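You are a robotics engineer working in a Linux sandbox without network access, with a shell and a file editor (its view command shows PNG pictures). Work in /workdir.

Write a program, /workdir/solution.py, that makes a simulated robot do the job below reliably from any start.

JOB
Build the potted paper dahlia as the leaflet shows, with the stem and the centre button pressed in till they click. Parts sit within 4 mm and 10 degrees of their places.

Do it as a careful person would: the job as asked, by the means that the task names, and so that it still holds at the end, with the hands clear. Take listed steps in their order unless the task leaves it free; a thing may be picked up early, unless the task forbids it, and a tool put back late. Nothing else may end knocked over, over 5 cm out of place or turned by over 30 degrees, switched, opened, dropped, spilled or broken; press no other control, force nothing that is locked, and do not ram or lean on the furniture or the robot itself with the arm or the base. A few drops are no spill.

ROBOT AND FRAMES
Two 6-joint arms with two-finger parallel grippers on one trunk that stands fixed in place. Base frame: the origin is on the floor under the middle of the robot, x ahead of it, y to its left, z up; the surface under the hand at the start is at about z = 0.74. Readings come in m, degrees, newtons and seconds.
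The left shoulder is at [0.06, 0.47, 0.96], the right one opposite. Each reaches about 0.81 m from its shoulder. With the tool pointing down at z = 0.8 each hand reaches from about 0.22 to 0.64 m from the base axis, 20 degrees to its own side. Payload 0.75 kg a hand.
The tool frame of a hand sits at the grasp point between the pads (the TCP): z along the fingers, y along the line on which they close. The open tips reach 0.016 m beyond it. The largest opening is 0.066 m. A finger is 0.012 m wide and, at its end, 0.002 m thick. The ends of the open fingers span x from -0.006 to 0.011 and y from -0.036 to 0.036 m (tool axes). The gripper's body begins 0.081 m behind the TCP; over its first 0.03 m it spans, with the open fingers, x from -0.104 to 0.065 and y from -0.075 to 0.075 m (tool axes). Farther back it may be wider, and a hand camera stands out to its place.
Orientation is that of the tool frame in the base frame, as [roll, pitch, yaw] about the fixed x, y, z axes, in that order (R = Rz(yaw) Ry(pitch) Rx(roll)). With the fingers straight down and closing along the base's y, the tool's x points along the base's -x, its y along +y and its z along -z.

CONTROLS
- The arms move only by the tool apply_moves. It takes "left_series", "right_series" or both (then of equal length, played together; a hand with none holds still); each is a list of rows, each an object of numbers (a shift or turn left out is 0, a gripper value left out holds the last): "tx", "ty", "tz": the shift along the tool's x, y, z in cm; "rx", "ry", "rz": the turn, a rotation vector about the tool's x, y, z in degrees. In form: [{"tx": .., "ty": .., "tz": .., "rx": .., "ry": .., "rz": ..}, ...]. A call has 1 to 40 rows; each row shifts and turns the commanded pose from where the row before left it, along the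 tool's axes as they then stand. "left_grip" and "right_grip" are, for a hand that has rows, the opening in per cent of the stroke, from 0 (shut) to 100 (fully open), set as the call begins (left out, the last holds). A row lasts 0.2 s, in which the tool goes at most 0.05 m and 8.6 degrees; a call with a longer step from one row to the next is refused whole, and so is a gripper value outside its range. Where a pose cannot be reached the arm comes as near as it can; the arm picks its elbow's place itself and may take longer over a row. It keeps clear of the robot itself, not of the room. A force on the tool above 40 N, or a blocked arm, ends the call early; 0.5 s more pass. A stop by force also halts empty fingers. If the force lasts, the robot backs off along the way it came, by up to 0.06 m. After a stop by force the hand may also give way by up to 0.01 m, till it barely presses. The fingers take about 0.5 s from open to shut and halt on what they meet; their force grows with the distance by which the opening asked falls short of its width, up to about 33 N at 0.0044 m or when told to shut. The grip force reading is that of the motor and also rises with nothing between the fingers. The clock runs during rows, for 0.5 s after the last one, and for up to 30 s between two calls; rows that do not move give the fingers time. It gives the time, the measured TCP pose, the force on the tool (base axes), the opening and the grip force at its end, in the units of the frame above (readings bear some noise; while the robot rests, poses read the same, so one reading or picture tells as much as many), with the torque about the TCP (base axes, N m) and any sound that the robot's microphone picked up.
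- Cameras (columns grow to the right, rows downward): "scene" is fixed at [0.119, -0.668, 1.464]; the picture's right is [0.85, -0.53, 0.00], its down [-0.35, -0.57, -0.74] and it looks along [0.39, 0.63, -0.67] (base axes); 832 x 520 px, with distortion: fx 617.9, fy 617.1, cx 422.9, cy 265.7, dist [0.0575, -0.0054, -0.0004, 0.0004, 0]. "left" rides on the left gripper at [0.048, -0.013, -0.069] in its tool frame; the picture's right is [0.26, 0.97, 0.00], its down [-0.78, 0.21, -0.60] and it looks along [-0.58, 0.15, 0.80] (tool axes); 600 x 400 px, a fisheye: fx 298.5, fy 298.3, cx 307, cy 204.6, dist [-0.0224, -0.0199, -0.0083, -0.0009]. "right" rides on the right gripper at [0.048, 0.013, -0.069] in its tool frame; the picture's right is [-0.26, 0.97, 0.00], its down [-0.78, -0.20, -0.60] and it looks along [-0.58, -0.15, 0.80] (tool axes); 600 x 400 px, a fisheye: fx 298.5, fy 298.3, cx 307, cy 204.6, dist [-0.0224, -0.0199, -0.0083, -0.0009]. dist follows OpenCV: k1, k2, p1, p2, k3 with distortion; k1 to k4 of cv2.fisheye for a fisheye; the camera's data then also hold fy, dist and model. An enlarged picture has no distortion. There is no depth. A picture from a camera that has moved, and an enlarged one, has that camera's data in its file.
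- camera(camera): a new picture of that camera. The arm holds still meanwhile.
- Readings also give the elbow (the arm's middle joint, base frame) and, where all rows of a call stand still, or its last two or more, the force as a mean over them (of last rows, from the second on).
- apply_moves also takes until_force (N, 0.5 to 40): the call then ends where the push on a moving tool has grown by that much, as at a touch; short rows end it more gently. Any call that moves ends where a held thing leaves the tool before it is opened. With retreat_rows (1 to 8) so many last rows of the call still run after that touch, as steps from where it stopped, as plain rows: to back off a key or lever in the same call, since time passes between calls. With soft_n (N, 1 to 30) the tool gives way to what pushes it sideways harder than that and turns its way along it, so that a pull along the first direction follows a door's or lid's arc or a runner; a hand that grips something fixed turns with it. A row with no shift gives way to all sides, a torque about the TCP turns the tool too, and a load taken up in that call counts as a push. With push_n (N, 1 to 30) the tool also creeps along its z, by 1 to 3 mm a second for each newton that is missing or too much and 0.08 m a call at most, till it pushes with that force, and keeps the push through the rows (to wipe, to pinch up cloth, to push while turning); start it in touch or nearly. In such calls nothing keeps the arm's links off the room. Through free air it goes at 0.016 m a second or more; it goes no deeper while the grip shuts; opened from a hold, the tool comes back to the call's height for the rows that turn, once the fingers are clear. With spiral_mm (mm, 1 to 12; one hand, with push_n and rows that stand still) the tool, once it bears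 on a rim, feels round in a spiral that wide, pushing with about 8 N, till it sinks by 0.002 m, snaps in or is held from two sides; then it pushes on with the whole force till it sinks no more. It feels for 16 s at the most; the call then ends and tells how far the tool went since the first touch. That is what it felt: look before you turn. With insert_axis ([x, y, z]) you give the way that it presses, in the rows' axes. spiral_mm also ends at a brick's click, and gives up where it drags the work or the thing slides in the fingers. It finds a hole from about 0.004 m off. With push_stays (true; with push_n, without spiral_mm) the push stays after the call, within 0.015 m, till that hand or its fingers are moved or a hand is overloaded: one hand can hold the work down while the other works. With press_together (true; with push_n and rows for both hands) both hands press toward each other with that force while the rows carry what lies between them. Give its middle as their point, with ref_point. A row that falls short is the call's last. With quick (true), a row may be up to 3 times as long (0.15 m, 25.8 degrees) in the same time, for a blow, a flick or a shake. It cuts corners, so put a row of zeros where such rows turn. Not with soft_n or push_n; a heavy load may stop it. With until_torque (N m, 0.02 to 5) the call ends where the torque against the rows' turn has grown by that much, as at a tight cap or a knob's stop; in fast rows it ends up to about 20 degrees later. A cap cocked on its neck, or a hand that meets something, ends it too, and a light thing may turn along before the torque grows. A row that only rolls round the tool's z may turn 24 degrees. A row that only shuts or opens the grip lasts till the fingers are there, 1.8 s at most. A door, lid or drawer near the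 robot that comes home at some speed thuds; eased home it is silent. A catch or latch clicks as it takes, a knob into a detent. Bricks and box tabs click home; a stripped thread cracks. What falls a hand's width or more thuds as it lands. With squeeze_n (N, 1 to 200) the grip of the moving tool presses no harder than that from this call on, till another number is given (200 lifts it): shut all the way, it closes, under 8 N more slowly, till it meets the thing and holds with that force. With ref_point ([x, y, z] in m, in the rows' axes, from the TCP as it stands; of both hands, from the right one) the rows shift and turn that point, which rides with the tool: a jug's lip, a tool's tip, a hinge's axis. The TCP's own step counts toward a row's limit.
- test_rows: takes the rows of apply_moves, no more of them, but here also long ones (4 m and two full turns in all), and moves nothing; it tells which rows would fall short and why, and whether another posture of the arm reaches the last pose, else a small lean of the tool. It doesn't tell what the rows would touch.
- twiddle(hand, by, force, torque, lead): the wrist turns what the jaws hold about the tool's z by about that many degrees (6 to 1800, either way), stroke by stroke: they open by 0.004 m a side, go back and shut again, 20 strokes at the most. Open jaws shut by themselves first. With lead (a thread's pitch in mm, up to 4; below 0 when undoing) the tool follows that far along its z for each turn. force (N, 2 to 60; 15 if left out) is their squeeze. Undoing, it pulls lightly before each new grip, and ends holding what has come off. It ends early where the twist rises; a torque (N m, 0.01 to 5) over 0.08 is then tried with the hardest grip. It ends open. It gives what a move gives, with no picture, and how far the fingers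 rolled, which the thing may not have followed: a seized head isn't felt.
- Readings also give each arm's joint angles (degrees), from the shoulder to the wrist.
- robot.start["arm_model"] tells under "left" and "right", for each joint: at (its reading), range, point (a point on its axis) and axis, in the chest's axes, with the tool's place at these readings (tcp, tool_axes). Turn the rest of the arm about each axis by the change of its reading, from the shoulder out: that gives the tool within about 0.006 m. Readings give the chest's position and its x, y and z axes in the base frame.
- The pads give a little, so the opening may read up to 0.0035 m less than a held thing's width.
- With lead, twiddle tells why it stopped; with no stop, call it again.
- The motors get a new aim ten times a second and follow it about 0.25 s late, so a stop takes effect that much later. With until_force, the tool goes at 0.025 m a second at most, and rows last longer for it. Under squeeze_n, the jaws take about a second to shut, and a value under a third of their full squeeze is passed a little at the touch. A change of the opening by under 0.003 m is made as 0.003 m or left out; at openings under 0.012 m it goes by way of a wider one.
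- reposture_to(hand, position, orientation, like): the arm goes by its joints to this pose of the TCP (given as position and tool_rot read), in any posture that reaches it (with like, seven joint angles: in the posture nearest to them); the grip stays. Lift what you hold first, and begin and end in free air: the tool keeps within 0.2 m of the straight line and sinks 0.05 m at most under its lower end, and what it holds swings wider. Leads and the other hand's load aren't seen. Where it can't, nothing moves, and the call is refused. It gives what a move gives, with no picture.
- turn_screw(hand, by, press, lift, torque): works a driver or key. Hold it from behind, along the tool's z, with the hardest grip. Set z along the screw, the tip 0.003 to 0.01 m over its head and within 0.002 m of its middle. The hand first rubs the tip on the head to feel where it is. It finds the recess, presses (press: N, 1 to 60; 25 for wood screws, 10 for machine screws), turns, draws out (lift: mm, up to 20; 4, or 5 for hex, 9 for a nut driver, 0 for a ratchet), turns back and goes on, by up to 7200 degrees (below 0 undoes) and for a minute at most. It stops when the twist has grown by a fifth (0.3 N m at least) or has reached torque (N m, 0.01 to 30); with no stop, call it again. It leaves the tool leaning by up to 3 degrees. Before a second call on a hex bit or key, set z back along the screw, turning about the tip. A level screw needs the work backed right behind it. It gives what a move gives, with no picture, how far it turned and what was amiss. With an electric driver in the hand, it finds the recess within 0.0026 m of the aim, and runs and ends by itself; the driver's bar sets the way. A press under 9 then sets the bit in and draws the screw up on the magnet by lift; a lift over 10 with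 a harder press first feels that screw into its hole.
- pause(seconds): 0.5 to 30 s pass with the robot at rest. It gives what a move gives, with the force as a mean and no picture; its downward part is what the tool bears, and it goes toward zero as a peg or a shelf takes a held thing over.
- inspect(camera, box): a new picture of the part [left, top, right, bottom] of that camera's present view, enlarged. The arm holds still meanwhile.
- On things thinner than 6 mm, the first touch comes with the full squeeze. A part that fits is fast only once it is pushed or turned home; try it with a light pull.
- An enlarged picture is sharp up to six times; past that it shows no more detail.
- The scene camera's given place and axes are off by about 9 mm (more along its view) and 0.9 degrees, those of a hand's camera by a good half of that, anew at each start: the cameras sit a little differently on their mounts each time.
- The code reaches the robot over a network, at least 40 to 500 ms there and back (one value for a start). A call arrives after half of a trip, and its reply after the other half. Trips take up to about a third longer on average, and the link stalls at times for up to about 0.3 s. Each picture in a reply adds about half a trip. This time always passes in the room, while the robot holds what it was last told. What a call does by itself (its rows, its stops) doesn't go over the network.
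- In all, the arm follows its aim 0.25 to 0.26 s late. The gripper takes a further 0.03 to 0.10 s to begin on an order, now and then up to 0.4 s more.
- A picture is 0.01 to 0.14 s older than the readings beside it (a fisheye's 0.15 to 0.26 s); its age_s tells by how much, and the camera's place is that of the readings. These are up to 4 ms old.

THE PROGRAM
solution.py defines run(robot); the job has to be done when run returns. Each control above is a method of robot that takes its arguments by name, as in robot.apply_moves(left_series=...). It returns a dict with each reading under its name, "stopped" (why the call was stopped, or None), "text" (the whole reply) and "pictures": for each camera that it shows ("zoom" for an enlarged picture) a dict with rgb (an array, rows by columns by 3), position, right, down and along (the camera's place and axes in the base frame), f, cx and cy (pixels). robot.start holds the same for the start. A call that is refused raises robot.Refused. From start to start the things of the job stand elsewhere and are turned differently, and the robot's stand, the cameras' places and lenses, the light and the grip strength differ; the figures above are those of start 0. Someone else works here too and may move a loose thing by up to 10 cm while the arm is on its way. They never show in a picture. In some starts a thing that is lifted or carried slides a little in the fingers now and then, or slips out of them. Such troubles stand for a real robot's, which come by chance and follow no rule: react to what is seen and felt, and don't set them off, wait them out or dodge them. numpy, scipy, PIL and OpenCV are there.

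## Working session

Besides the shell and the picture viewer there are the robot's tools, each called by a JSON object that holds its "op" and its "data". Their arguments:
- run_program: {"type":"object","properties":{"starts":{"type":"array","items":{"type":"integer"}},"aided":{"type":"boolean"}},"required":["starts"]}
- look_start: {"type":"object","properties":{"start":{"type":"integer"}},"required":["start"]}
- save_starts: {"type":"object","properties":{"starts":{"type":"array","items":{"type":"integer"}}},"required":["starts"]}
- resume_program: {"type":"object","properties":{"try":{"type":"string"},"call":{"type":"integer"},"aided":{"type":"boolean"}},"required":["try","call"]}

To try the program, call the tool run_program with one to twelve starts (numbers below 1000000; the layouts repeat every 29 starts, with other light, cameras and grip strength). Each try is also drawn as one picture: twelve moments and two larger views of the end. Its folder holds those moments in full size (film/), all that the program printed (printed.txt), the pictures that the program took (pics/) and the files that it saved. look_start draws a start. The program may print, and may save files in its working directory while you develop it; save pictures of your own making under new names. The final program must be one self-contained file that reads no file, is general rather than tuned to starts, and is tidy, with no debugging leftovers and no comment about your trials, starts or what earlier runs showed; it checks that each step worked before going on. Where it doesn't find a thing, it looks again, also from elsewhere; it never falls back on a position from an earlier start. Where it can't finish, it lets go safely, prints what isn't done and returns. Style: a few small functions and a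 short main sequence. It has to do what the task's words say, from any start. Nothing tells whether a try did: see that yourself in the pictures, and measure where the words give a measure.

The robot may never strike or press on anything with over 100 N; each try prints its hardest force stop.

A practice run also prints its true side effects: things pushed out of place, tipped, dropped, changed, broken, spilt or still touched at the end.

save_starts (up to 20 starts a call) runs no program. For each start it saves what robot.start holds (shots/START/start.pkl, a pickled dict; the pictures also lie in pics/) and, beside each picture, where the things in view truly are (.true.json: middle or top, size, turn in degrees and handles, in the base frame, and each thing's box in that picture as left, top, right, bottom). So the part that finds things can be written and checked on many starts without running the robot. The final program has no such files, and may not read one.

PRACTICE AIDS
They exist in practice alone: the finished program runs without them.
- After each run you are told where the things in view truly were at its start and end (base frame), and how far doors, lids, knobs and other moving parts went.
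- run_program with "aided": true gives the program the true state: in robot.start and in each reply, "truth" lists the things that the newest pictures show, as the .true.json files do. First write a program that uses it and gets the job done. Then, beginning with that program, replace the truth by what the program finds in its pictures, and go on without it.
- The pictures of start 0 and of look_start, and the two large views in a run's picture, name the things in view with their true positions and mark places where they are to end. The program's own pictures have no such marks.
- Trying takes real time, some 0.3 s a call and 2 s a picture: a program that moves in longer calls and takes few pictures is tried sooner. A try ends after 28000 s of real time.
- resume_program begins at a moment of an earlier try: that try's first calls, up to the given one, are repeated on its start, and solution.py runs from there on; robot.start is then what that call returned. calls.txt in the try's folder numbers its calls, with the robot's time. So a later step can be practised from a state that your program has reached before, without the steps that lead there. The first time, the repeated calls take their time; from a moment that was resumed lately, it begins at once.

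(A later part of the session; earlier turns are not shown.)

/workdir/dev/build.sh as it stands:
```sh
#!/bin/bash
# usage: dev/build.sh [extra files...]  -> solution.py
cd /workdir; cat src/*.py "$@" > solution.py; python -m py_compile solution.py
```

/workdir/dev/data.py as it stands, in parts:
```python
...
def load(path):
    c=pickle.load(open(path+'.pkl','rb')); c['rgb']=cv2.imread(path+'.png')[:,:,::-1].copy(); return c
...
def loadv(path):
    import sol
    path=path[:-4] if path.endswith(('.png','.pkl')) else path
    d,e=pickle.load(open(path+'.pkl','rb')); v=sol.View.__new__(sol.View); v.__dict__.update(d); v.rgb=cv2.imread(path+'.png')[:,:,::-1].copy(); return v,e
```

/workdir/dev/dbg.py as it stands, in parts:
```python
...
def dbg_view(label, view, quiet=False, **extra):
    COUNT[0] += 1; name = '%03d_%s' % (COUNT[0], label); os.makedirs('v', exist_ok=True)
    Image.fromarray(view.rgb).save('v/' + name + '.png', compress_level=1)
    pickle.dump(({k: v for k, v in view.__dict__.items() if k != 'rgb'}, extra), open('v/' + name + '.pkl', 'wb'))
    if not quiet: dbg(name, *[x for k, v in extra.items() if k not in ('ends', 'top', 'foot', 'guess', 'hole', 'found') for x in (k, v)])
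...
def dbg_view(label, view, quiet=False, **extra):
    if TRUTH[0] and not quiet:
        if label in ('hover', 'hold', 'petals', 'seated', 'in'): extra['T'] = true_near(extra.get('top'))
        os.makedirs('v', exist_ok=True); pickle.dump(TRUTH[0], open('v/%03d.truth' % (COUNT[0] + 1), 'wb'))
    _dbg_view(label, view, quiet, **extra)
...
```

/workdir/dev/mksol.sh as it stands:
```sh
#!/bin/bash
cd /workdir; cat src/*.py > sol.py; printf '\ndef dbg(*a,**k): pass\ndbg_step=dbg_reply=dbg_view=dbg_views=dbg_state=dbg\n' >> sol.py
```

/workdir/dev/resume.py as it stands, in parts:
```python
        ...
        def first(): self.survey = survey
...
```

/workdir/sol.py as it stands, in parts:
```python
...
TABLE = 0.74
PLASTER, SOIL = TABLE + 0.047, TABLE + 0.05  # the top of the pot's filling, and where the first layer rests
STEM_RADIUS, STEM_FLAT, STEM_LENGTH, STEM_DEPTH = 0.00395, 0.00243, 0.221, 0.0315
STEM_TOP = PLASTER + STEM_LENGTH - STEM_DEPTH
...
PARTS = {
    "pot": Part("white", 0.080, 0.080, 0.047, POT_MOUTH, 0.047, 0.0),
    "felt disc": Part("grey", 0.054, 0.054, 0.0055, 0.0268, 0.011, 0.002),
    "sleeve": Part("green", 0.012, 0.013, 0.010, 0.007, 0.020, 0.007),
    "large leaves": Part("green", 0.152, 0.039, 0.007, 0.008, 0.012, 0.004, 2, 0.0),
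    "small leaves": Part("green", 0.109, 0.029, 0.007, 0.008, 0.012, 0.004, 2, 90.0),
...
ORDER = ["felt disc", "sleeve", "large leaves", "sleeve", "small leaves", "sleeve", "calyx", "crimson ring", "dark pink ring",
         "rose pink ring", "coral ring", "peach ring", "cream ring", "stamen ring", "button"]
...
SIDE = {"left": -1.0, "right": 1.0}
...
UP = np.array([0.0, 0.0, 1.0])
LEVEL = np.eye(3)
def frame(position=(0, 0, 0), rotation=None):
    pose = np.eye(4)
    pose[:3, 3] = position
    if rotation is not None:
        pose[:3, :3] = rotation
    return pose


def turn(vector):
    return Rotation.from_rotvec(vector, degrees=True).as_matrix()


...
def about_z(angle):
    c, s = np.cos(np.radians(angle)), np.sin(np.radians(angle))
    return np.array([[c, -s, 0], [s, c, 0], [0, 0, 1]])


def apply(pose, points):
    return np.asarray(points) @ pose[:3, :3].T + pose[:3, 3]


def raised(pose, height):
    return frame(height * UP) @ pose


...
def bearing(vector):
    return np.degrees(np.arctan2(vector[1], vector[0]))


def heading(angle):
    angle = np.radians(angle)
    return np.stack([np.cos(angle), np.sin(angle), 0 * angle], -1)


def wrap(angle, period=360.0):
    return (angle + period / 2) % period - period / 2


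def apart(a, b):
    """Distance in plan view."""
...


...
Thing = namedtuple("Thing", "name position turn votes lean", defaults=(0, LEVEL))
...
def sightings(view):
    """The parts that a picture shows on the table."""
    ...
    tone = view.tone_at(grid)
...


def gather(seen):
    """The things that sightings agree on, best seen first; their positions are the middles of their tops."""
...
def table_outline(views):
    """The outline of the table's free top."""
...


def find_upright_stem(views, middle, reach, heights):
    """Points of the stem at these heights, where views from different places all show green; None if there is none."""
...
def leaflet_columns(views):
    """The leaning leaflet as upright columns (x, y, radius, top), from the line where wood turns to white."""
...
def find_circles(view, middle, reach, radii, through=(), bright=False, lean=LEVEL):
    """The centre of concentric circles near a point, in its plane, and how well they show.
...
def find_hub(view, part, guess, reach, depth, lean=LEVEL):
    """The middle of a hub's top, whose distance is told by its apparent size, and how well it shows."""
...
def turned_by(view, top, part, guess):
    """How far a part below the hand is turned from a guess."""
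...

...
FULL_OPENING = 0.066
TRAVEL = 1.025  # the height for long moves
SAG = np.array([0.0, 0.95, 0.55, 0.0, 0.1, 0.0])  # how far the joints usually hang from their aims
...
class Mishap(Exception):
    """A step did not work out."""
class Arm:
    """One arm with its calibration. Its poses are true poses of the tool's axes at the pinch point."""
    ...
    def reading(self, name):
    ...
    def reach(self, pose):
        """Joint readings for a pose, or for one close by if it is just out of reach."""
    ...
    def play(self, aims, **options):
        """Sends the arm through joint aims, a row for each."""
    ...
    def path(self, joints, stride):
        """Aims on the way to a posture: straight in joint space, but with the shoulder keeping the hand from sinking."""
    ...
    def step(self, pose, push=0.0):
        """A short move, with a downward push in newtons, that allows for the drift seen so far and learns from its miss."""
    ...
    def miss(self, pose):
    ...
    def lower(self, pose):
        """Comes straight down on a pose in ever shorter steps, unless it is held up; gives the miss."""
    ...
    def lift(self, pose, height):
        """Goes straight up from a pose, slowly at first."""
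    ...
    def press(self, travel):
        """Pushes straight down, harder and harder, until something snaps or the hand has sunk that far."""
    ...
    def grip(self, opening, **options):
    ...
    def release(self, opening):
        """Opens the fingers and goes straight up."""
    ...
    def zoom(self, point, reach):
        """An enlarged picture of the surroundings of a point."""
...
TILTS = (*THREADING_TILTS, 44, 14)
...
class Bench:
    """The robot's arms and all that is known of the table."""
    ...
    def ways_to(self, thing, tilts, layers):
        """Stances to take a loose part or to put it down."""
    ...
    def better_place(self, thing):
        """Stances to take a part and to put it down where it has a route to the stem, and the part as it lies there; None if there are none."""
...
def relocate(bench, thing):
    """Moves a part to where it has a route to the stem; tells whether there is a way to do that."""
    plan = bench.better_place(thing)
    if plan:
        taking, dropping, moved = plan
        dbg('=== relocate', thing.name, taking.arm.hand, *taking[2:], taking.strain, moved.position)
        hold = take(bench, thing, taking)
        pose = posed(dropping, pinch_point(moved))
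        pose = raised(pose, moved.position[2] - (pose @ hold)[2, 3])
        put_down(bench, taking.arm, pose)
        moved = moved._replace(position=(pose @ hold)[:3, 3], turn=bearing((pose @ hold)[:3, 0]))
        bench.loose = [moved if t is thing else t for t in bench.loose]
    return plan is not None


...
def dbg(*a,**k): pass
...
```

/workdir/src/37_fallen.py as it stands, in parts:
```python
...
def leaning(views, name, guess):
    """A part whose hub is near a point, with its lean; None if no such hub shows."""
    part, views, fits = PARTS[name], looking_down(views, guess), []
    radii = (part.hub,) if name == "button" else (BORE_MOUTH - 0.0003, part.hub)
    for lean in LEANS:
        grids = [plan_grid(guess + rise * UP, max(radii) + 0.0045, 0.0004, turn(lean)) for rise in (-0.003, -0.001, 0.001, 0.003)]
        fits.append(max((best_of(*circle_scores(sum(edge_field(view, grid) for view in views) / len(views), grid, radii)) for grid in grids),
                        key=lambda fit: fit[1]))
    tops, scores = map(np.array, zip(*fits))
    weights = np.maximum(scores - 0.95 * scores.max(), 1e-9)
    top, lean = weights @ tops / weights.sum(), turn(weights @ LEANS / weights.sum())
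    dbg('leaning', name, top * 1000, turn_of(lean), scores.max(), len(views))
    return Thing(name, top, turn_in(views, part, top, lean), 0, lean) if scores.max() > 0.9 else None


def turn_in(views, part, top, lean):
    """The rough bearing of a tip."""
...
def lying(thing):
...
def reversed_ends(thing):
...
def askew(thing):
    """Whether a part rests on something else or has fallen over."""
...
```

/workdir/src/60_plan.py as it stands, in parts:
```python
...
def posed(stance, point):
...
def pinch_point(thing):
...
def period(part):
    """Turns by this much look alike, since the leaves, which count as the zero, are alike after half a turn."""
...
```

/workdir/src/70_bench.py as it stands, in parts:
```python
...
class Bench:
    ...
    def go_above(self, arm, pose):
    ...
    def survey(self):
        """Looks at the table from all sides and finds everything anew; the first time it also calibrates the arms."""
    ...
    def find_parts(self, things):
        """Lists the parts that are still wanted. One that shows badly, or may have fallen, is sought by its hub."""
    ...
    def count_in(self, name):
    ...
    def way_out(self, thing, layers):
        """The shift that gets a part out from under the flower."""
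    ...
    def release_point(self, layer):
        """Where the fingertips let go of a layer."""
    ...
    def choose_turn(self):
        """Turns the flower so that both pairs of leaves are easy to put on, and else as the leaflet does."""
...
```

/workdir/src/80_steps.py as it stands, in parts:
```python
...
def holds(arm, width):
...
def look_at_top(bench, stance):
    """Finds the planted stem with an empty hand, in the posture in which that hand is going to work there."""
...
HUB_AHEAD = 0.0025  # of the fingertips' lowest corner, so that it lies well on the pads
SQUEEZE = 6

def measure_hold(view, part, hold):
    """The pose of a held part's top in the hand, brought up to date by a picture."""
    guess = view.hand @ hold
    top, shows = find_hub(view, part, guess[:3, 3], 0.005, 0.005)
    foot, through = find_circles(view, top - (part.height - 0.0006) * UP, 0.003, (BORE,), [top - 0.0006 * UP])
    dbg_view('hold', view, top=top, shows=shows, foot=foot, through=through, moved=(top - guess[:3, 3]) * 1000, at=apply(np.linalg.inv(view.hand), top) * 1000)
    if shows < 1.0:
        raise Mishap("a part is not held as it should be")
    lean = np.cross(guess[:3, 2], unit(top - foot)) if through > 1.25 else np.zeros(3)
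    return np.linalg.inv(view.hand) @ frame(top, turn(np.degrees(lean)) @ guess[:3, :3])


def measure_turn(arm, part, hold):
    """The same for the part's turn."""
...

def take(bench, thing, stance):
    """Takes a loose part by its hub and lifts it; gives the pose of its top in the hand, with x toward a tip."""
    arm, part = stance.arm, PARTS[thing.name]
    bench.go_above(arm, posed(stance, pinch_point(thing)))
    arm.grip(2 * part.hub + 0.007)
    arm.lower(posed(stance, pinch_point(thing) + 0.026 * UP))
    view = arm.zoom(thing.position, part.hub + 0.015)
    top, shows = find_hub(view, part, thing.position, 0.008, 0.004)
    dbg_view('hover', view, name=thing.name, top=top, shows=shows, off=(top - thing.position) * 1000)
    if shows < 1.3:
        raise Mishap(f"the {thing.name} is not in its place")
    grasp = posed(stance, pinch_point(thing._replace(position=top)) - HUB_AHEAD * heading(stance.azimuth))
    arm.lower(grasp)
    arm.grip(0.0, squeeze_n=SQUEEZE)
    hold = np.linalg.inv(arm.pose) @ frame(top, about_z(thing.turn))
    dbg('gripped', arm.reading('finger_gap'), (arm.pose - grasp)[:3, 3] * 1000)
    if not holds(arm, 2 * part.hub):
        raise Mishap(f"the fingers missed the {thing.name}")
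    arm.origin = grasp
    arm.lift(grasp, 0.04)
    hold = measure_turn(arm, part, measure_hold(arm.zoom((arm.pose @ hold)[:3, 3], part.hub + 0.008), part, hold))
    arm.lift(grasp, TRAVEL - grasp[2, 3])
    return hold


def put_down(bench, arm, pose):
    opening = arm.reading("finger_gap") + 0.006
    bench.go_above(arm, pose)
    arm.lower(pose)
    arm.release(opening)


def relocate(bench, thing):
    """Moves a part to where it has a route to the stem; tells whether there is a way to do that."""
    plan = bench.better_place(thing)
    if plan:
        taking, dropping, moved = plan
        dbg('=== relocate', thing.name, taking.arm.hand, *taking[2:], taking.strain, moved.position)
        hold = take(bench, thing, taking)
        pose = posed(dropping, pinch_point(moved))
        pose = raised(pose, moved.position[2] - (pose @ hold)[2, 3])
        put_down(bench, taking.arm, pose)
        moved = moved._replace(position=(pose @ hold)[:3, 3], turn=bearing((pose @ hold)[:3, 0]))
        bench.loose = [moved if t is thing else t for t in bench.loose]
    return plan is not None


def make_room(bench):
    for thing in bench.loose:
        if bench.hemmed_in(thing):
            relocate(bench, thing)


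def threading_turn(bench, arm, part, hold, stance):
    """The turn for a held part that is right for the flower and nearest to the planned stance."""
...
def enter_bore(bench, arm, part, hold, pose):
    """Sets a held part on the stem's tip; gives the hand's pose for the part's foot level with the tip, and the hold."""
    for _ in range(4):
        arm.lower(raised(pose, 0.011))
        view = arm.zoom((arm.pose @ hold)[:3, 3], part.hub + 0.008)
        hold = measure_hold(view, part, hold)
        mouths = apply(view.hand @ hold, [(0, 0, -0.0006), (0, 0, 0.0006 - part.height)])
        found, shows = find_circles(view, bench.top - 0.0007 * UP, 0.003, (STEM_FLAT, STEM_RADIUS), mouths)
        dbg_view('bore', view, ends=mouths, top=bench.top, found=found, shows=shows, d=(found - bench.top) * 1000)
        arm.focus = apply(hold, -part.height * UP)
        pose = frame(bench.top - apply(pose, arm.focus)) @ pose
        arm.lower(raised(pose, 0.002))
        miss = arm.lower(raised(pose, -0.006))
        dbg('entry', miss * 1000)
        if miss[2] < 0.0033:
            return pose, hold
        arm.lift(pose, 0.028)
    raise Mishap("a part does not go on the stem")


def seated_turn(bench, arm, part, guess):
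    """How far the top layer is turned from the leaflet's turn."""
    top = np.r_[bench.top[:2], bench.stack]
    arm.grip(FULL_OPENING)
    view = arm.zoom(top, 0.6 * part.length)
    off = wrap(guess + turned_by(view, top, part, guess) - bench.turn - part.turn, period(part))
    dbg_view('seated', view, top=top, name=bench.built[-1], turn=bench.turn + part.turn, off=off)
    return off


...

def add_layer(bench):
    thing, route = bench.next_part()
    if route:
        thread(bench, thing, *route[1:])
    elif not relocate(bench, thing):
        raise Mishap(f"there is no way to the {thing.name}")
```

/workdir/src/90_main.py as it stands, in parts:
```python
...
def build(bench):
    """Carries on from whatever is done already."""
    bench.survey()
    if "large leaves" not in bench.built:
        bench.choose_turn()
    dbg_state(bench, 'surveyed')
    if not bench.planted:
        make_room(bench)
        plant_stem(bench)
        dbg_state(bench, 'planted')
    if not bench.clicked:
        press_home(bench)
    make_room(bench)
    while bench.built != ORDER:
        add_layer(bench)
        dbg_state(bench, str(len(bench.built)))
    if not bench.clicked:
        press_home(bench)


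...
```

```bash
cd /workdir && cat > dev/ed.py <<'EOF'
def sub(p,*pairs):
    s=open(p).read()
    for a,b in pairs:
        assert s.count(a)==1,(p,a,s.count(a))
        s=s.replace(a,b)
    open(p,'w').write(s)
def between(p,a,b,new):
    s=open(p).read(); i=s.index(a); j=s.index(b,i) if b else len(s); open(p,'w').write(s[:i]+new+s[j:])
EOF
python - <<'EOF'
import sys; sys.path.insert(0,'dev'); from ed import *
p='src/80_steps.py'
between(p,'def take(bench','def put_down','''def find_again(arm, thing):
    """The middle of a part's top, from just above it."""
    part = PARTS[thing.name]
    view = arm.zoom(thing.position, part.hub + 0.015)
    top, shows = find_hub(view, part, thing.position, 0.008, 0.004, thing.lean)
    dbg_view('hover', view, name=thing.name, top=top, shows=shows, off=(top - thing.position) * 1000)
    if shows < (1.0 if askew(thing) else 1.3):
        raise Mishap(f"the {thing.name} is not in its place")
    return top


def grasp_hub(bench, thing, stance):
    """Shuts the fingers on a part's hub; gives the pose of its top in the hand, with x toward a tip."""
    arm, part, bench.handled = stance.arm, PARTS[thing.name], thing.name
    bench.go_above(arm, posed(stance, pinch_point(thing)))
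    arm.grip(2 * part.hub + 0.007 + 0.01 * apart(thing.lean[:, 2], (0, 0)))
    arm.lower(posed(stance, pinch_point(thing) + 0.026 * UP))
    top = thing.position if lying(thing) else find_again(arm, thing)
    grasp = posed(stance, pinch_point(thing._replace(position=top)) - HUB_AHEAD * thing.lean @ heading(stance.azimuth))
    arm.lower(grasp)
    arm.grip(0.0, squeeze_n=SQUEEZE)
    dbg('gripped', arm.reading('finger_gap'), (arm.pose - grasp)[:3, 3] * 1000)
    if not holds(arm, 2 * part.hub):
        raise Mishap(f"the fingers missed the {thing.name}")
    arm.origin = grasp
    return np.linalg.inv(arm.pose) @ frame(top, thing.lean @ about_z(thing.turn))


def take(bench, thing, stance):
    """Takes a loose part and lifts it clear; gives the pose of its top in the hand."""
    arm, part, shift = stance.arm, PARTS[thing.name], bench.way_out(thing, bench.layers)
    hold = grasp_hub(bench, thing, stance)
    if shift.any():
        arm.lift(arm.origin, 0.015)
        arm.origin = frame(shift) @ arm.origin
        arm.step(raised(arm.origin, 0.025))
    if not askew(thing):
        arm.lift(arm.origin, 0.04)
        hold = measure_turn(arm, part, measure_hold(arm.zoom((arm.pose @ hold)[:3, 3], part.hub + 0.008), part, hold))
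    arm.lift(arm.origin, TRAVEL - arm.origin[2, 3])
    return hold


''')
between(p,'def seated_turn','def add_layer','''def seated_turn(bench, arm, part):
    """How far the top layer is turned from the leaflet's turn."""
    top = np.r_[bench.top[:2], bench.stack]
    arm.grip(FULL_OPENING)
    view = arm.zoom(top, 0.6 * part.length)
    off = wrap(turned_by(view, top, part, bench.turn + part.turn), period(part))
    dbg_view('seated', view, top=top, name=bench.built[-1], turn=bench.turn + part.turn, off=off)
    return off


def turn_ring(bench, part, stance, angle):
    """Takes the top ring by its hub again and turns it on the stem."""
    arm, point = stance.arm, np.r_[bench.top[:2], bench.stack - part.height + part.pinch + 0.003]
    start, end = (frame(point, about_z(share * angle)) @ posed(stance, -HUB_AHEAD * heading(stance.azimuth)) for share in (-0.5, 0.5))
    arm.grip(2 * part.hub + 0.007)
    arm.lower(start)
    arm.grip(0.0, squeeze_n=SQUEEZE)
    for pose in (start, end, end):
        arm.step(raised(pose, 0.003))
    arm.release(2 * part.hub + 0.01)


def check_turn(bench, stance):
    """The large leaves set the flower's turn as they have come to lie; a petal ring that is off is turned right."""
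    part = PARTS[bench.built[-1] if bench.built else "pot"]
    if part is PARTS["large leaves"]:
        bench.turn += seated_turn(bench, stance.arm, part)
    for _ in range(3 if part.tips > 5 else 0):
        off = seated_turn(bench, stance.arm, part)
        if abs(off) < 6:
            break
        turn_ring(bench, part, stance, -off)


def check_on_stem(arm, part, hold):
    view = arm.zoom((arm.pose @ hold)[:3, 3], part.hub + 0.008)
    found, shows = find_circles(view, np.r_[(view.hand @ hold)[:2, 3], STEM_TOP], 0.002, (STEM_FLAT,), bright=True)
    dbg_view('in', view, top=found, shows=shows)
    if shows < 0.8:
        raise Mishap("the stem does not show in the bore")


def thread(bench, thing, taking, putting):
    """Puts a part on the stem as the next layer."""
    arm, part = taking.arm, PARTS[thing.name]
    dbg('=== thread', thing.name, arm.hand, *taking[2:4], *putting[2:4], taking.strain, putting.strain)
    look_at_top(bench, putting)
    check_turn(bench, putting)
    hold = take(bench, thing, taking)
    pose = frame(bench.top + part.height * UP, about_z(threading_turn(bench, arm, part, hold, putting))) @ np.linalg.inv(hold)
    bench.offered = True
    bench.go_above(arm, pose)
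    pose, hold = enter_bore(bench, arm, part, hold, pose)
    snaps, depth = arm.snaps, STEM_TOP + part.pinch - bench.release_point(len(bench.built))[2]
    if thing.name != "button":
        arm.lower(raised(pose, -part.height))
        check_on_stem(arm, part, hold)
    bench.count_in(thing.name)
    bench.loose, arm.origin = [t for t in bench.loose if t is not thing], None
    if thing.name == "button":
        arm.grip(0.0, squeeze_n=200)
        arm.press(0.012)
        bench.clicked = arm.snaps > snaps
    else:
        arm.lower(raised(pose, -depth))
    dbg('release', bench.clicked, wrap(bearing((arm.pose @ hold)[:3, 0]) - bench.turn - part.turn, period(part)) if part.tips else 0, arm.miss(raised(pose, -depth)) * 1000)
    arm.release(2 * part.hub + 0.01)


''')
sub(p,("*taking[2:], taking.strain, moved.position)","*taking[2:4], taking.strain, moved.position, *dropping[2:4])"),
('''        mouths = apply(view.hand @ hold, [(0, 0, -0.0006), (0, 0, 0.0006 - part.height)])
        found, shows = find_circles(view, bench.top - 0.0007 * UP, 0.003, (STEM_FLAT, STEM_RADIUS), mouths)
        dbg_view('bore', view, ends=mouths, top=bench.top, found=found, shows=shows, d=(found - bench.top) * 1000)
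''',''),
('''        view = arm.zoom((arm.pose @ hold)[:3, 3], part.hub + 0.008)
        hold = measure_hold(view, part, hold)
''','''        hold = measure_hold(arm, part, hold)
'''),
('''def measure_hold(view, part, hold):
    """The pose of a held part's top in the hand, brought up to date by a picture."""
''','''def measure_hold(arm, part, hold):
    """The pose of a held part's top in the hand, brought up to date by a picture."""
    view = arm.zoom((arm.pose @ hold)[:3, 3], part.hub + 0.008)
'''),
('measure_hold(arm.zoom((arm.pose @ hold)[:3, 3], part.hub + 0.008), part, hold))','measure_hold(arm, part, hold))'),
('''def make_room(bench):
''','''def take_stock(bench):
    """Surveys the table, and lays parts that have fallen askew in free places, the uppermost first."""
    for _ in range(5):
        bench.survey()
        if "large leaves" not in bench.built:
            bench.choose_turn()
        thing = max(filter(askew, bench.loose), key=lambda t: t.position[2] - PARTS[t.name].height, default=None)
        if thing is None:
            return
        if not (relocate(bench, thing) or lying(thing) and relocate(bench, reversed_ends(thing))):
            break
    raise Mishap(f"the {thing.name} can't be laid straight")


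def make_room(bench):
'''))
sub('src/90_main.py',('''    bench.survey()
    if "large leaves" not in bench.built:
        bench.choose_turn()
''','''    take_stock(bench)
'''))
EOF
dev/mksol.sh; cat dev/t13.py | head -20; cat dev/t19.py | head -30
```

```text
import sys,time; sys.path.insert(0,'dev')
from data import *
from sol import *
import sol
def bench_of(s):
    class R: start=pickle.load(open('shots/0/start.pkl','rb'))
    b=Bench.__new__(Bench); b.arms=[Arm(R,h) for h in SIDE]; b.built=[]; b.planted=False; b.loose=[]; b.turn=90
    for t in truth(s):
        n=NAME.get(t['name']); c=np.array(t['centre'])
        if n=='pot': b.pot=np.r_[c[:2],SOIL]
        elif n=='stem': b.holder=np.r_[c[:2],TABLE]
        elif n: b.loose.append(Thing(n,np.r_[c[:2],TABLE+PARTS[n].height],t['yaw'],9))
    a=bearing(b.holder); m=b.holder+0.08*heading(a*0)
    b.leaflet=np.array([[*(m+(back+0.012)*heading(0.)+al*heading(90.))[:2],0.014,TABLE+1.73*(back+0.012)] for back in np.arange(0,.15,.02) for al in np.arange(-.24,.25,.02)])
    return b
if __name__=='__main__':
  for s in map(int,sys.argv[1:]):
    b=bench_of(s); t=time.time(); b.choose_turn(); o=[]; t1=time.time()-t
    for th in b.loose:
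        r=b.route(th,ORDER.index(th.name) if th.name!='sleeve' else 5)
import sys; sys.path.insert(0,'dev')
from t13 import *
np.set_printoptions(precision=3,suppress=True)
def shift(b,th,o):
    t=time.time(); r=b.better_place(th)
    if r: b.loose=[r[2] if x is th else x for x in b.loose]; o.append('%s@%s %s%d s%.1f>%s %.0fs'%(th.name,b.layers,r[0].arm.hand[0],r[0].tilt,r[0].strain,r[2].position[:2],time.time()-t))
    else: o.append(f'FAIL {th.name}@{b.layers} {time.time()-t:.0f}s')
    return r
for s in map(int,sys.argv[1:]):
    b=bench_of(s); t=time.time(); b.choose_turn(); o=[]
    for planted in (False,True):
        b.planted=planted
        for th in list(b.loose):
            if b.hemmed_in(th): shift(b,th,o)
    for n in ORDER[:-1]:
        th,r=b.next_part()
        if not r and shift(b,th,o): th,r=b.next_part()
        if not r: o.append('NO '+n)
        elif r[0]>2.8: o.append(f'{n} {r[0]:.1f}')
        b.built.append(n); b.loose=[x for x in b.loose if x is not th]
    print(s,'turn',b.turn,'%.0fs'%(time.time()-t),'; '.join(o),flush=True)
```

```bash
cd /workdir && python - <<'EOF'
import sys; sys.path.insert(0,'dev'); from ed import *
sub('src/80_steps.py',("        bench.loose = [moved if t is thing else t for t in bench.loose]\n","        bench.loose, bench.handled = [moved if t is thing else t for t in bench.loose], None\n"))
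sub('src/37_fallen.py',("    return Thing(name, top, turn_in(views, part, top, lean), 0, lean) if scores.max() > 0.9 else None\n",
"""    if scores.max() < 0.9:
        return None
    thing = Thing(name, top, turn_in(views, part, top, lean), 0, lean)
    return thing if askew(thing) else thing._replace(lean=LEVEL)
"""))
EOF
dev/mksol.sh
cat > dev/t31.py <<'EOF'
# offline: find_parts + better_place on a saved survey.  usage: RUN:surveyindex:built:handled
import sys,time; sys.path.insert(0,'/workdir/dev'); from data import *
import sol; from sol import *
sol.dbg=lambda *a:print('   ',*[('%.2f'%x if isinstance(x,(float,np.floating)) else x) for x in a]) if a[0]!='side' else None
np.set_printoptions(precision=0,suppress=True,linewidth=200)
for arg in sys.argv[1:]:
    d,k,built,handled=arg.split(':'); k=int(k); built=int(built); print(arg); t0=time.time()
    fs=sorted(glob.glob(f'runs/{d}/v/*survey.pkl')); k%=len(fs)//18
    class R: start=pickle.load(open('shots/0/start.pkl','rb'))
    b=Bench.__new__(Bench); b.arms=[Arm(R,h) for h in SIDE]
    first=[loadv(p)[0] for p in fs[:18]]; b.views=[loadv(p)[0] for p in fs[18*k:18*k+18]]
    b.leaflet,b.table=leaflet_columns(first),table_outline(first)
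    b.holder=np.r_[find_upright_stem(first,np.array([0.5,0.05]),0.4,TABLE+np.array([.07,.12,.17,.21]))[1,:2],TABLE]
    l=[l for l in open(f'runs/{d}/out.txt') if ' survey [' in l][k]; b.pot=np.array([float(x) for x in l.split('[')[1].split(']')[0].split()])
    b.planted=built>=0; b.built=ORDER[:max(built,0)]; b.handled=[n for n in PARTS if n.startswith(handled)][0]; b.offered=False; b.clicked=True; b.turn=90
    things=[t for t in gather([s for v in b.views for s in sightings(v)]) if t.votes>2]
    if b.planted: b.pot=np.r_[find_upright_stem(b.views,b.pot,0.16,[max(b.stack,STEM_TOP-0.06)+0.004,STEM_TOP-0.004])[1,:2],PLASTER]
    else: b.pot=[t.position for t in things if t.name=='pot'][0]
    sts=sorted(glob.glob(f'runs/{d}/state_{max(built,1)}.pkl'))
    if sts: b.turn=pickle.load(open(sts[0],'rb'))[0]['turn']
    b.find_parts(things); print('    pot',b.pot*1000,'%.0fs'%(time.time()-t0))
    for t in filter(askew,b.loose):
        for u in [t]+[reversed_ends(t)]*int(lying(t)):
            t0=time.time(); p=b.better_place(u)
            print('    plan',u.name,len(b.ways_to(u,TILTS,b.layers)),b.way_out(u,b.layers)*1000,p and (p[0].arm.hand,round(p[0].strain,1),round(p[0].azimuth),p[0].tilt,'>',round(p[1].strain,1),round(p[1].azimuth),p[1].tilt,p[2].position*1000),'%.0fs'%(time.time()-t0))
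EOF
grep -h -B3 MISHAP runs/028_start6/out.txt runs/028_start8/out.txt runs/025_start6/out.txt | grep -E '===|MISHAP' | cut -c1-90 | head -20
(python dev/t31.py 026_start1:-1:10:coral 028_start1:-1:-1:crimson > /tmp/a.txt 2>&1 &  python dev/t31.py 028_start3:-1:-1:sleeve 027_start3:-1:-1:coral > /tmp/b.txt 2>&1; wait); cat /tmp/a.txt /tmp/b.txt
```

```text
1521 X MISHAP dark pink ring 4 the right arm was stopped
2117 X MISHAP cream ring 10 the left arm was stopped
844 X MISHAP peach ring 10 the right arm was stopped
1446 X MISHAP crimson ring 10 the left arm was stopped
1848 X MISHAP coral ring 10 the left arm was stopped
2091 X MISHAP sleeve 10 the sleeve is not in its place
2298 X MISHAP peach ring 4 the right arm was stopped
516 === thread small leaves right -27.02 30 17.53 30 0.369 0.05
550 MISHAP the small leaves is not in its place
766 MISHAP the left arm does not reach there
930 MISHAP the left arm does not reach there
1262 MISHAP the left arm was stopped
026_start1:-1:10:coral
    leaning coral ring [472.  57. 938.] [-21.   3.   0.] 1.78 7
    parts lost [] built 10 [('coral ring', array([472.,  57., 938.]), array([-21.,   3.,   0.]))]
    pot [463.  24. 787.] 49s
    plan coral ring 301 [0. 0. 0.] ('left', np.float64(1.0), -98, 30, '>', np.float64(0.2), -71, 30, array([535., 200., 750.])) 1s
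028_start1:-1:-1:crimson
    leaning crimson ring [415.  99. 769.] [-21. -17.   0.] 1.46 14
    leaning cream ring [431. 171. 752.] [ 20. -23.   0.] 1.49 13
    parts lost [] built 0 [('crimson ring', array([415.,  99., 769.]), array([-21., -17.,   0.])), ('cream ring', array([431., 171., 752.]), array([ 20., -23.,   0.]))]
    pot [464.  24. 787.] 49s
    plan crimson ring 214 [0. 0. 0.] ('left', np.float64(1.5), -81, 26, '>', np.float64(0.7), -109, 26, array([335., 200., 750.])) 1s
    plan cream ring 91 [0. 0. 0.] ('left', np.float64(2.6), -113, 30, '>', np.float64(1.3), -94, 30, array([410., 200., 750.])) 1s
028_start3:-1:-1:sleeve
    parts lost [] built 0 [('sleeve', array([353., 244., 747.]), array([-85., -28.,   0.]))]
    pot [435.  70. 787.] 8s
    plan sleeve 13 [0. 0. 0.] ('left', np.float64(2.3), -70, -47, '>', np.float64(0.2), -65, -29, array([360., 250., 760.])) 1s
    plan sleeve 0 [0. 0. 0.] None 0s
027_start3:-1:-1:coral
    leaning coral ring [552.  64. 759.] [6. 4. 0.] 0.99 15
    leaning crimson ring [221. 334. 748.] [-2.  1.  0.] 1.11 10
    parts lost ['stamen ring'] built 0 [('coral ring', array([552.,  64., 759.]), array([6., 4., 0.]))]
    pot [435.  70. 787.] 50s
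    plan coral ring 38 [0. 0. 0.] ('left', np.float64(1.2), -7, 30, '>', np.float64(0.4), -73, 30, array([460., 350., 750.])) 1s
```

```bash
cd /workdir && cat > dev/e22.py <<'EOF'

# inject drops during the swing toward the stem
MISHAPS = 9
RNG = [None]; DROPS = {}
_swing = Arm.swing
BENCH = [None]
_init = Bench.__init__
def init(self, robot):
    _init(self, robot); BENCH[0] = self
    RNG[0] = np.random.default_rng(int(abs(robot.start['left_position'][0]) * 1e4))
    for layer in [RNG[0].choice([1, 3, 5]), *RNG[0].choice([2, 4, 6, 7, 8, 9, 10, 11, 12, 13], 3, replace=False)]: DROPS[int(layer)] = RNG[0].uniform(0.3, 0.9)
    dbg('DROPS', DROPS)
Bench.__init__ = init
def swing(self, pose):
    b = BENCH[0]
    if b is not None and self.origin is not None and b.offered and len(b.built) in DROPS:
        share = DROPS.pop(len(b.built)); aims = list(self.path(self.reach(pose) - SAG, 0.02)); n = max(1, int(share * len(aims)) - 1)
        self.play(aims[:n]); self.origin = None
        dbg('INJECT', b.handled, self.pose[:3, 3] * 1000, 'from pot %.0f' % (apart(self.pose[:3, 3], b.pot) * 1000))
        self.play(aims[n:n + 2] + [aims[min(n + 1, len(aims) - 1)]], **{f'{self.hand}_grip': 45.0})
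        raise Mishap('of an injected drop')
    _swing(self, pose)
Arm.swing = swing
EOF
dev/build.sh dev/dbg.py dev/e22.py
```

```text
(no output)
```

{"op": "run_program", "data": {"starts": [1,3,7,9], "aided": true}}

```text
start 1: the program ran to its end; ended at 1928 s after 1492 calls; force stops 0; side effects: none; picture: runs/029_start1/film.png
truly, at the start (base frame, m): weighted clay pot middle [0.457, 0.021, 0.765], turned -91.0 degrees; felt soil disc middle [0.342, 0.018, 0.745], turned 107.0 degrees; stem sleeve middle [0.339, -0.105, 0.75], turned -48.0 degrees; large leaf pair middle [0.582, 0.194, 0.746], turned 86.0 degrees; stem sleeve middle [0.497, 0.161, 0.75], turned -167.0 degrees; small leaf pair middle [0.466, -0.249, 0.746], turned -102.0 degrees; stem sleeve middle [0.267, -0.013, 0.75], turned -40.0 degrees; star calyx middle [0.258, 0.078, 0.746], turned 108.0 degrees; crimson petal ring middle [0.353, 0.26, 0.745], turned -83.0 degrees; dark pink petal ring middle [0.621, -0.246, 0.746], turned 10.0 degrees; rose pink petal ring middle [0.294, -0.222, 0.748], turned -95.0 degrees; coral petal ring middle [0.486, 0.266, 0.749], turned -2.0 degrees; peach petal ring middle [0.494, -0.127, 0.749], turned -163.0 degrees; cream petal ring middle [0.443, 0.144, 0.749], turned 81.0 degrees; stamen ring middle [0.269, -0.058, 0.745], turned -131.0 degrees; flower stem middle [0.567, 0.004, 0.858], turned -11.0 degrees
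truly, at the end (base frame, m): weighted clay pot middle [0.457, 0.022, 0.765], turned -91.0 degrees; felt soil disc middle [0.457, 0.022, 0.795], turned 123.0 degrees; stem sleeve middle [0.457, 0.022, 0.811], turned -38.0 degrees; large leaf pair middle [0.457, 0.022, 0.827], turned 52.0 degrees; stem sleeve middle [0.457, 0.022, 0.875], turned -159.0 degrees; small leaf pair middle [0.457, 0.022, 0.859], turned -47.0 degrees; stem sleeve middle [0.457, 0.022, 0.843], turned -1.0 degrees; star calyx middle [0.365, 0.046, 0.746], turned 136.0 degrees; crimson petal ring middle [0.353, 0.26, 0.745], turned -83.0 degrees; dark pink petal ring middle [0.621, -0.246, 0.746], turned 10.0 degrees; rose pink petal ring middle [0.294, -0.222, 0.748], turned -95.0 degrees; coral petal ring middle [0.486, 0.266, 0.749], turned -2.0 degrees; peach petal ring middle [0.494, -0.127, 0.749], turned -163.0 degrees; cream petal ring middle [0.443, 0.144, 0.749], turned 81.0 degrees; stamen ring middle [0.269, -0.058, 0.745], turned -131.0 degrees; flower stem middle [0.457, 0.022, 0.866], turned -18.0 degrees
Starting over, because of an injected drop.
Starting over, because of an injected drop.
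Starting over, because the calyx is not in its place.
Starting over, because the calyx is not in its place.
Starting over, because the calyx is not in its place.
Starting over, because the calyx is not in its place.
Starting over, because the calyx is not in its place.
Starting over, because the calyx is not in its place.
Starting over, because the calyx is not in its place.
Not done: calyx, crimson ring, dark pink ring, rose pink ring, coral ring, peach ring, cream ring, stamen ring, button.

start 3: the program ran to its end; ended at 2625 s after 2064 calls; force stops 0; side effects: none; picture: runs/029_start3/film.png
truly, at the start (base frame, m): weighted clay pot middle [0.434, 0.071, 0.765], turned 98.0 degrees; felt soil disc middle [0.223, 0.124, 0.745], turned 165.0 degrees; stem sleeve middle [0.297, -0.006, 0.75], turned -53.0 degrees; large leaf pair middle [0.538, 0.319, 0.746], turned -99.0 degrees; stem sleeve middle [0.339, 0.169, 0.75], turned -58.0 degrees; small leaf pair middle [0.371, -0.138, 0.746], turned -109.0 degrees; stem sleeve middle [0.427, 0.297, 0.75], turned -26.0 degrees; star calyx middle [0.236, 0.228, 0.746], turned 165.0 degrees; crimson petal ring middle [0.262, 0.389, 0.745], turned -90.0 degrees; dark pink petal ring middle [0.495, -0.117, 0.746], turned -71.0 degrees; rose pink petal ring middle [0.239, -0.088, 0.748], turned -75.0 degrees; coral petal ring middle [0.421, 0.391, 0.749], turned 41.0 degrees; peach petal ring middle [0.422, 0.175, 0.749], turned -93.0 degrees; cream petal ring middle [0.307, 0.1, 0.749], turned -174.0 degrees; stamen ring middle [0.532, 0.048, 0.745], turned 73.0 degrees; flower stem middle [0.54, 0.15, 0.858], turned -15.0 degrees
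truly, at the end (base frame, m): weighted clay pot middle [0.434, 0.072, 0.765], turned 98.0 degrees; felt soil disc middle [0.434, 0.072, 0.795], turned -145.0 degrees; stem sleeve middle [0.434, 0.072, 0.811], turned -25.0 degrees; large leaf pair middle [0.434, 0.072, 0.827], turned -150.0 degrees; stem sleeve middle [0.434, 0.072, 0.874], turned -87.0 degrees; small leaf pair middle [0.434, 0.072, 0.858], turned -61.0 degrees; stem sleeve middle [0.435, 0.072, 0.843], turned -2.0 degrees; crimson petal ring middle [0.434, 0.072, 0.901], turned -96.0 degrees; dark pink petal ring middle [0.434, 0.072, 0.912], turned -16.0 degrees; rose pink petal ring middle [0.434, 0.072, 0.924], turned -43.0 degrees; coral petal ring middle [0.434, 0.072, 0.935], turned 47.0 degrees; peach petal ring middle [0.434, 0.072, 0.945], turned -65.0 degrees; cream petal ring middle [0.434, 0.072, 0.955], turned 145.0 degrees; stamen ring middle [0.434, 0.072, 0.961], turned 83.0 degrees; flower stem middle [0.434, 0.072, 0.866], turned -34.0 degrees; centre button middle [0.434, 0.072, 0.978], turned -52.0 degrees
Starting over, because the small leaves is not in its place.
Starting over, because of an injected drop.
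Starting over, because of an injected drop.
Starting over, because of an injected drop.
Starting over, because of an injected drop.
The dahlia is built.

start 7: the program ran to its end; ended at 1812 s after 1045 calls; force stops 0; side effects: none; picture: runs/029_start7/film.png
truly, at the start (base frame, m): weighted clay pot middle [0.393, 0.154, 0.765], turned 0.0 degrees; felt soil disc middle [0.372, 0.054, 0.745], turned 22.0 degrees; stem sleeve middle [0.322, 0.123, 0.75], turned -172.0 degrees; large leaf pair middle [0.627, 0.358, 0.746], turned 97.0 degrees; stem sleeve middle [0.506, 0.246, 0.75], turned 100.0 degrees; small leaf pair middle [0.463, -0.04, 0.746], turned -89.0 degrees; stem sleeve middle [0.287, -0.146, 0.75], turned 12.0 degrees; star calyx middle [0.321, 0.31, 0.746], turned -112.0 degrees; crimson petal ring middle [0.344, 0.443, 0.745], turned -88.0 degrees; dark pink petal ring middle [0.578, -0.101, 0.746], turned 36.0 degrees; rose pink petal ring middle [0.366, -0.049, 0.748], turned -95.0 degrees; coral petal ring middle [0.476, 0.41, 0.749], turned -21.0 degrees; peach petal ring middle [0.63, 0.119, 0.749], turned 175.0 degrees; cream petal ring middle [0.409, 0.267, 0.749], turned -162.0 degrees; stamen ring middle [0.473, 0.191, 0.745], turned 135.0 degrees; flower stem middle [0.63, 0.22, 0.858], turned -12.0 degrees
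truly, at the end (base frame, m): weighted clay pot middle [0.393, 0.153, 0.765], turned 0.0 degrees; felt soil disc middle [0.393, 0.153, 0.795], turned 30.0 degrees; stem sleeve middle [0.322, 0.123, 0.75], turned -172.0 degrees; large leaf pair middle [0.393, 0.153, 0.827], turned 53.0 degrees; stem sleeve middle [0.477, 0.158, 0.746], turned -72.0 degrees; small leaf pair middle [0.463, -0.04, 0.746], turned -89.0 degrees; stem sleeve middle [0.392, 0.153, 0.811], turned 120.0 degrees; star calyx middle [0.321, 0.31, 0.746], turned -112.0 degrees; crimson petal ring middle [0.344, 0.443, 0.745], turned -88.0 degrees; dark pink petal ring middle [0.578, -0.101, 0.746], turned 36.0 degrees; rose pink petal ring middle [0.366, -0.049, 0.748], turned -95.0 degrees; coral petal ring middle [0.476, 0.41, 0.749], turned -21.0 degrees; peach petal ring middle [0.63, 0.119, 0.749], turned 175.0 degrees; cream petal ring middle [0.409, 0.267, 0.749], turned -162.0 degrees; stamen ring middle [0.473, 0.191, 0.745], turned 135.0 degrees; flower stem middle [0.393, 0.153, 0.866], turned -20.0 degrees
Starting over, because a part is not held as it should be.
Starting over, because of an injected drop.
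Starting over, because the sleeve can't be laid straight.
Starting over, because the sleeve can't be laid straight.
Starting over, because the sleeve can't be laid straight.
Starting over, because the sleeve can't be laid straight.
Starting over, because the sleeve can't be laid straight.
Starting over, because the sleeve can't be laid straight.
Starting over, because the sleeve can't be laid straight.
Not done: sleeve, small leaves, sleeve, calyx, crimson ring, dark pink ring, rose pink ring, coral ring, peach ring, cream ring, stamen ring, button.

start 9: the program ran to its end; ended at 3522 s after 2442 calls; force stops 0; side effects: none; picture: runs/029_start9/film.png
truly, at the start (base frame, m): weighted clay pot middle [0.445, -0.025, 0.765], turned -90.0 degrees; felt soil disc middle [0.403, 0.094, 0.745], turned -108.0 degrees; stem sleeve middle [0.538, -0.048, 0.75], turned 10.0 degrees; large leaf pair middle [0.539, 0.172, 0.746], turned 0.0 degrees; stem sleeve middle [0.56, -0.013, 0.75], turned 124.0 degrees; small leaf pair middle [0.477, -0.346, 0.746], turned 71.0 degrees; stem sleeve middle [0.533, -0.09, 0.75], turned -81.0 degrees; star calyx middle [0.3, -0.014, 0.746], turned 104.0 degrees; crimson petal ring middle [0.352, 0.212, 0.745], turned -92.0 degrees; dark pink petal ring middle [0.631, -0.315, 0.746], turned -5.0 degrees; rose pink petal ring middle [0.284, -0.262, 0.748], turned 22.0 degrees; coral petal ring middle [0.5, 0.267, 0.749], turned -6.0 degrees; peach petal ring middle [0.507, -0.188, 0.749], turned -16.0 degrees; cream petal ring middle [0.492, 0.081, 0.749], turned -90.0 degrees; stamen ring middle [0.392, -0.264, 0.745], turned 164.0 degrees; flower stem middle [0.576, 0.065, 0.858], turned -1.0 degrees
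truly, at the end (base frame, m): weighted clay pot middle [0.445, -0.026, 0.765], turned -90.0 degrees; felt soil disc middle [0.445, -0.027, 0.795], turned -117.0 degrees; stem sleeve middle [0.445, -0.026, 0.874], turned -135.0 degrees; large leaf pair middle [0.445, -0.026, 0.827], turned 30.0 degrees; stem sleeve middle [0.445, -0.026, 0.843], turned -35.0 degrees; small leaf pair middle [0.445, -0.026, 0.858], turned 122.0 degrees; stem sleeve middle [0.445, -0.026, 0.811], turned -60.0 degrees; crimson petal ring middle [0.445, -0.026, 0.901], turned -59.0 degrees; dark pink petal ring middle [0.445, -0.026, 0.912], turned 15.0 degrees; rose pink petal ring middle [0.445, -0.026, 0.924], turned -5.0 degrees; coral petal ring middle [0.445, -0.026, 0.935], turned -57.0 degrees; peach petal ring middle [0.445, -0.026, 0.945], turned -14.0 degrees; cream petal ring middle [0.445, -0.026, 0.955], turned -81.0 degrees; stamen ring middle [0.445, -0.026, 0.961], turned 175.0 degrees; flower stem middle [0.445, -0.026, 0.866], turned -10.0 degrees; centre button middle [0.445, -0.026, 0.978], turned 164.0 degrees
Starting over, because of an injected drop.
Starting over, because of an injected drop.
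Starting over, because of an injected drop.
Starting over, because of an injected drop.
The dahlia is built.
```

```bash
cd /workdir; cat > dev/rec.sh <<'EOF'
#!/bin/bash
# usage: dev/rec.sh DIR [max] -> recovery-related lines
grep -E 'INJECT|MISHAP|leaning|=== relocate| parts lost .*\(|REPLY [^N]' $1/out.txt | sed 's/array//g; s/  */ /g; s/\. / /g; s/\.,/,/g' | awk '{k=$0; sub(/^[0-9]+ /,"",k); if (substr(k,1,22)!=p1 && substr(k,1,22)!=p2 && substr(k,1,22)!=p3) print; p3=p2; p2=p1; p1=substr(k,1,22)}' | cut -c1-140 | head -${2:-30}
EOF
chmod +x dev/rec.sh; for s in 1 3 7 9; do echo "-- $s"; dev/rec.sh runs/029_start$s 22; done; grep -E 'leaves|seated' runs/029_start1/out.txt | grep -v '^   ' | cut -c1-150 | head -12
```

```text
-- 1
682 INJECT sleeve [ 497.28 130.89 1025.23] from pot 111
684 MISHAP of an injected drop
892 INJECT calyx [ 371.23 48.4 1029.91] from pot 93
974 leaning calyx [380.93 63.01 745.93] [ 3.62 -15.42 0 ] 0.8931 17
974 leaning calyx [360.27 59.84 746.08] [3.32 8.78 0 ] 0.9221 18
1026 MISHAP the calyx is not in its place
1122 leaning calyx [379.92 62.4 746 ] [ 0.39 -4.67 0 ] 0.89 17
1122 leaning calyx [389.64 45.13 745.9 ] [ -0.26 -11.05 0 ] 0.8829 18
1122 leaning calyx [357.69 39.26 746.11] [-3.39 6.4 0 ] 0.9163 18
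1175 MISHAP the calyx is not in its place
1271 leaning calyx [380.39 63.19 746.05] [ 2.06 -7.57 0 ] 0.8885 17
1271 leaning calyx [389.92 45.24 746.01] [ -1.73 -15.91 0 ] 0.8636 18
1271 leaning calyx [360.27 59.58 746.17] [-0.51 14.23 0 ] 0.9095 18
1271 parts lost [] built 6 [('calyx', ([360.27, 59.58, 746.17]), ([-0.51, 14.23, 0 ]))]
1271 === relocate calyx left -3.994 40 1.032 [0.29 0.1 0.75] -105.7 40
1320 MISHAP the calyx is not in its place
1416 leaning calyx [380.58 62.88 745.97] [ 0.91 -2.07 0 ] 0.8696 17
1416 leaning calyx [389.93 45.79 746.02] [ 0.86 -9.92 0 ] 0.8278 18
1416 leaning calyx [357.26 39.16 746.08] [-0.83 10.24 0 ] 0.8888 18
1416 leaning calyx [376.67 31.3 746.06] [-2.75 -4.71 0 ] 0.8994 18
1416 leaning calyx [360.68 59.6 746.09] [-2.69 9.44 0 ] 0.909 18
1468 MISHAP the calyx is not in its place
-- 3
84 === relocate stamen ring left -12.95 21 0.9647 [0.49 0.28 0.75] 4.353 21
722 MISHAP the small leaves is not in its place
821 leaning small leaves [240.46 244.48 746.08] [ 5.36 16.72 0 ] 0.7689 12
987 INJECT sleeve [ 367.69 147.93 1031.64] from pot 102
988 MISHAP of an injected drop
1304 INJECT crimson ring [ 354.5 330.94 1051.85] from pot 272
1393 leaning crimson ring [354.37 329.24 755.26] [-13.94 -10.17 0 ] 1.358 10
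1393 leaning coral ring [424.1 387.46 746.15] [ 2.95 -0.02 0 ] 1.062 9
1393 parts lost ['button'] built 7 [('crimson ring', ([354.37, 329.24, 755.26]), ([-13.94, -10.17, 0 ]))]
1393 === relocate crimson ring left -57.75 30 0.3574 [0.34 0.3 0.75] -90.72 30
1931 INJECT coral ring [ 452.44 312.38 1034.23] from pot 242
1932 MISHAP of an injected drop
2020 leaning coral ring [459.4 308.39 748.02] [ 2.21 -0.9 0 ] 1.288 10
2268 INJECT cream ring [ 398.2 78.73 1034.35] from pot 38
2358 leaning cream ring [299 108.75 748.02] [0.32 1.31 0 ] 1.473 15
-- 7
434 MISHAP a part is not held as it should be
558 leaning felt disc [324.2 295.63 746.05] [0.6 3.98 0 ] 0.6094 11
558 leaning felt disc [326.42 329.74 746.58] [9.91 3.6 0 ] 0.5851 10
558 leaning felt disc [313.87 312.2 746.05] [12.75 6.23 0 ] 0.5809 11
558 leaning felt disc [345.11 301 746 ] [ 1.28 -0.57 0 ] 0.5883 11
558 leaning felt disc [346.8 322.08 746.04] [3.04 4.53 0 ] 0.5368 11
994 INJECT sleeve [ 448.58 183.6 1026.71] from pot 56
995 MISHAP of an injected drop
1105 parts lost [] built 3 [('sleeve', ([477.43, 155.9 , 747 ]), ([ 32.82, -83.8 , 0 ]))]
1105 MISHAP the sleeve can't be laid straight
-- 9
95 === relocate sleeve right 84.79 30 0.6998 [ 0.56 -0.22 0.76] 106.1 30
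797 INJECT large leaves [ 525.02 101.17 1037.07] from pot 152
798 MISHAP of an injected drop
894 leaning large leaves [320.6 -9.35 745.97] [ 3 -6.66 0 ] 1.068 18
894 parts lost [] built 2 [('sleeve', ([ 555.37, -212.43, 747 ]), ([-87.93, -19.21, 0 ])), ('sleeve', ([ 557.59, -236.93, 747 ]), ([-86.48, 
894 === relocate sleeve right 106.9 -47 2.572 [ 0.56 -0.27 0.76] 113.3 -29
1693 INJECT sleeve [ 544.1 -171.71 1025.69] from pot 168
1694 MISHAP of an injected drop
1789 parts lost [] built 5 [('sleeve', ([ 506.45, -112.53, 747 ]), ([-77.13, -46.37, 0 ]))]
1789 === relocate sleeve right 126.5 -60 4.006 [ 0.51 -0.25 0.76] -65.95 -42
2802 INJECT cream ring [ 488.12 43.12 1030.36] from pot 84
2804 MISHAP of an injected drop
2899 leaning cream ring [485.28 54.38 749.6 ] [ 2.26 -2.65 0 ] 0.9687 17
2899 === relocate cream ring left -82.34 40 0.9525 [0.29 0.05 0.75] -105.8 40
3175 INJECT stamen ring [ 426.4 -161.4 1035.45] from pot 131
3177 MISHAP of an injected drop
3277 leaning stamen ring [ 428.4 -157 747.99] [4.63 2.03 0 ] 1.204 13
406 === thread large leaves left 7.642 30 -18.98 30 0.0875 0.0125
426 036_hover name large leaves shows 2.333 off [-0.19 -0.4  -0.39] T TRUE large [582 194 746] yaw 86.0 tilt 0
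489 042_seated name large leaves turn 60 off -10 T TRUE large [457  22 827] yaw 50.0 tilt 0
559 === thread small leaves right -18.48 30 42.95 30 0.2375 0.4112
588 048_hover name small leaves shows 2.299 off [-0.   -0.4   0.02] T TRUE small [ 466 -249  746] yaw -102.0 tilt 0
```

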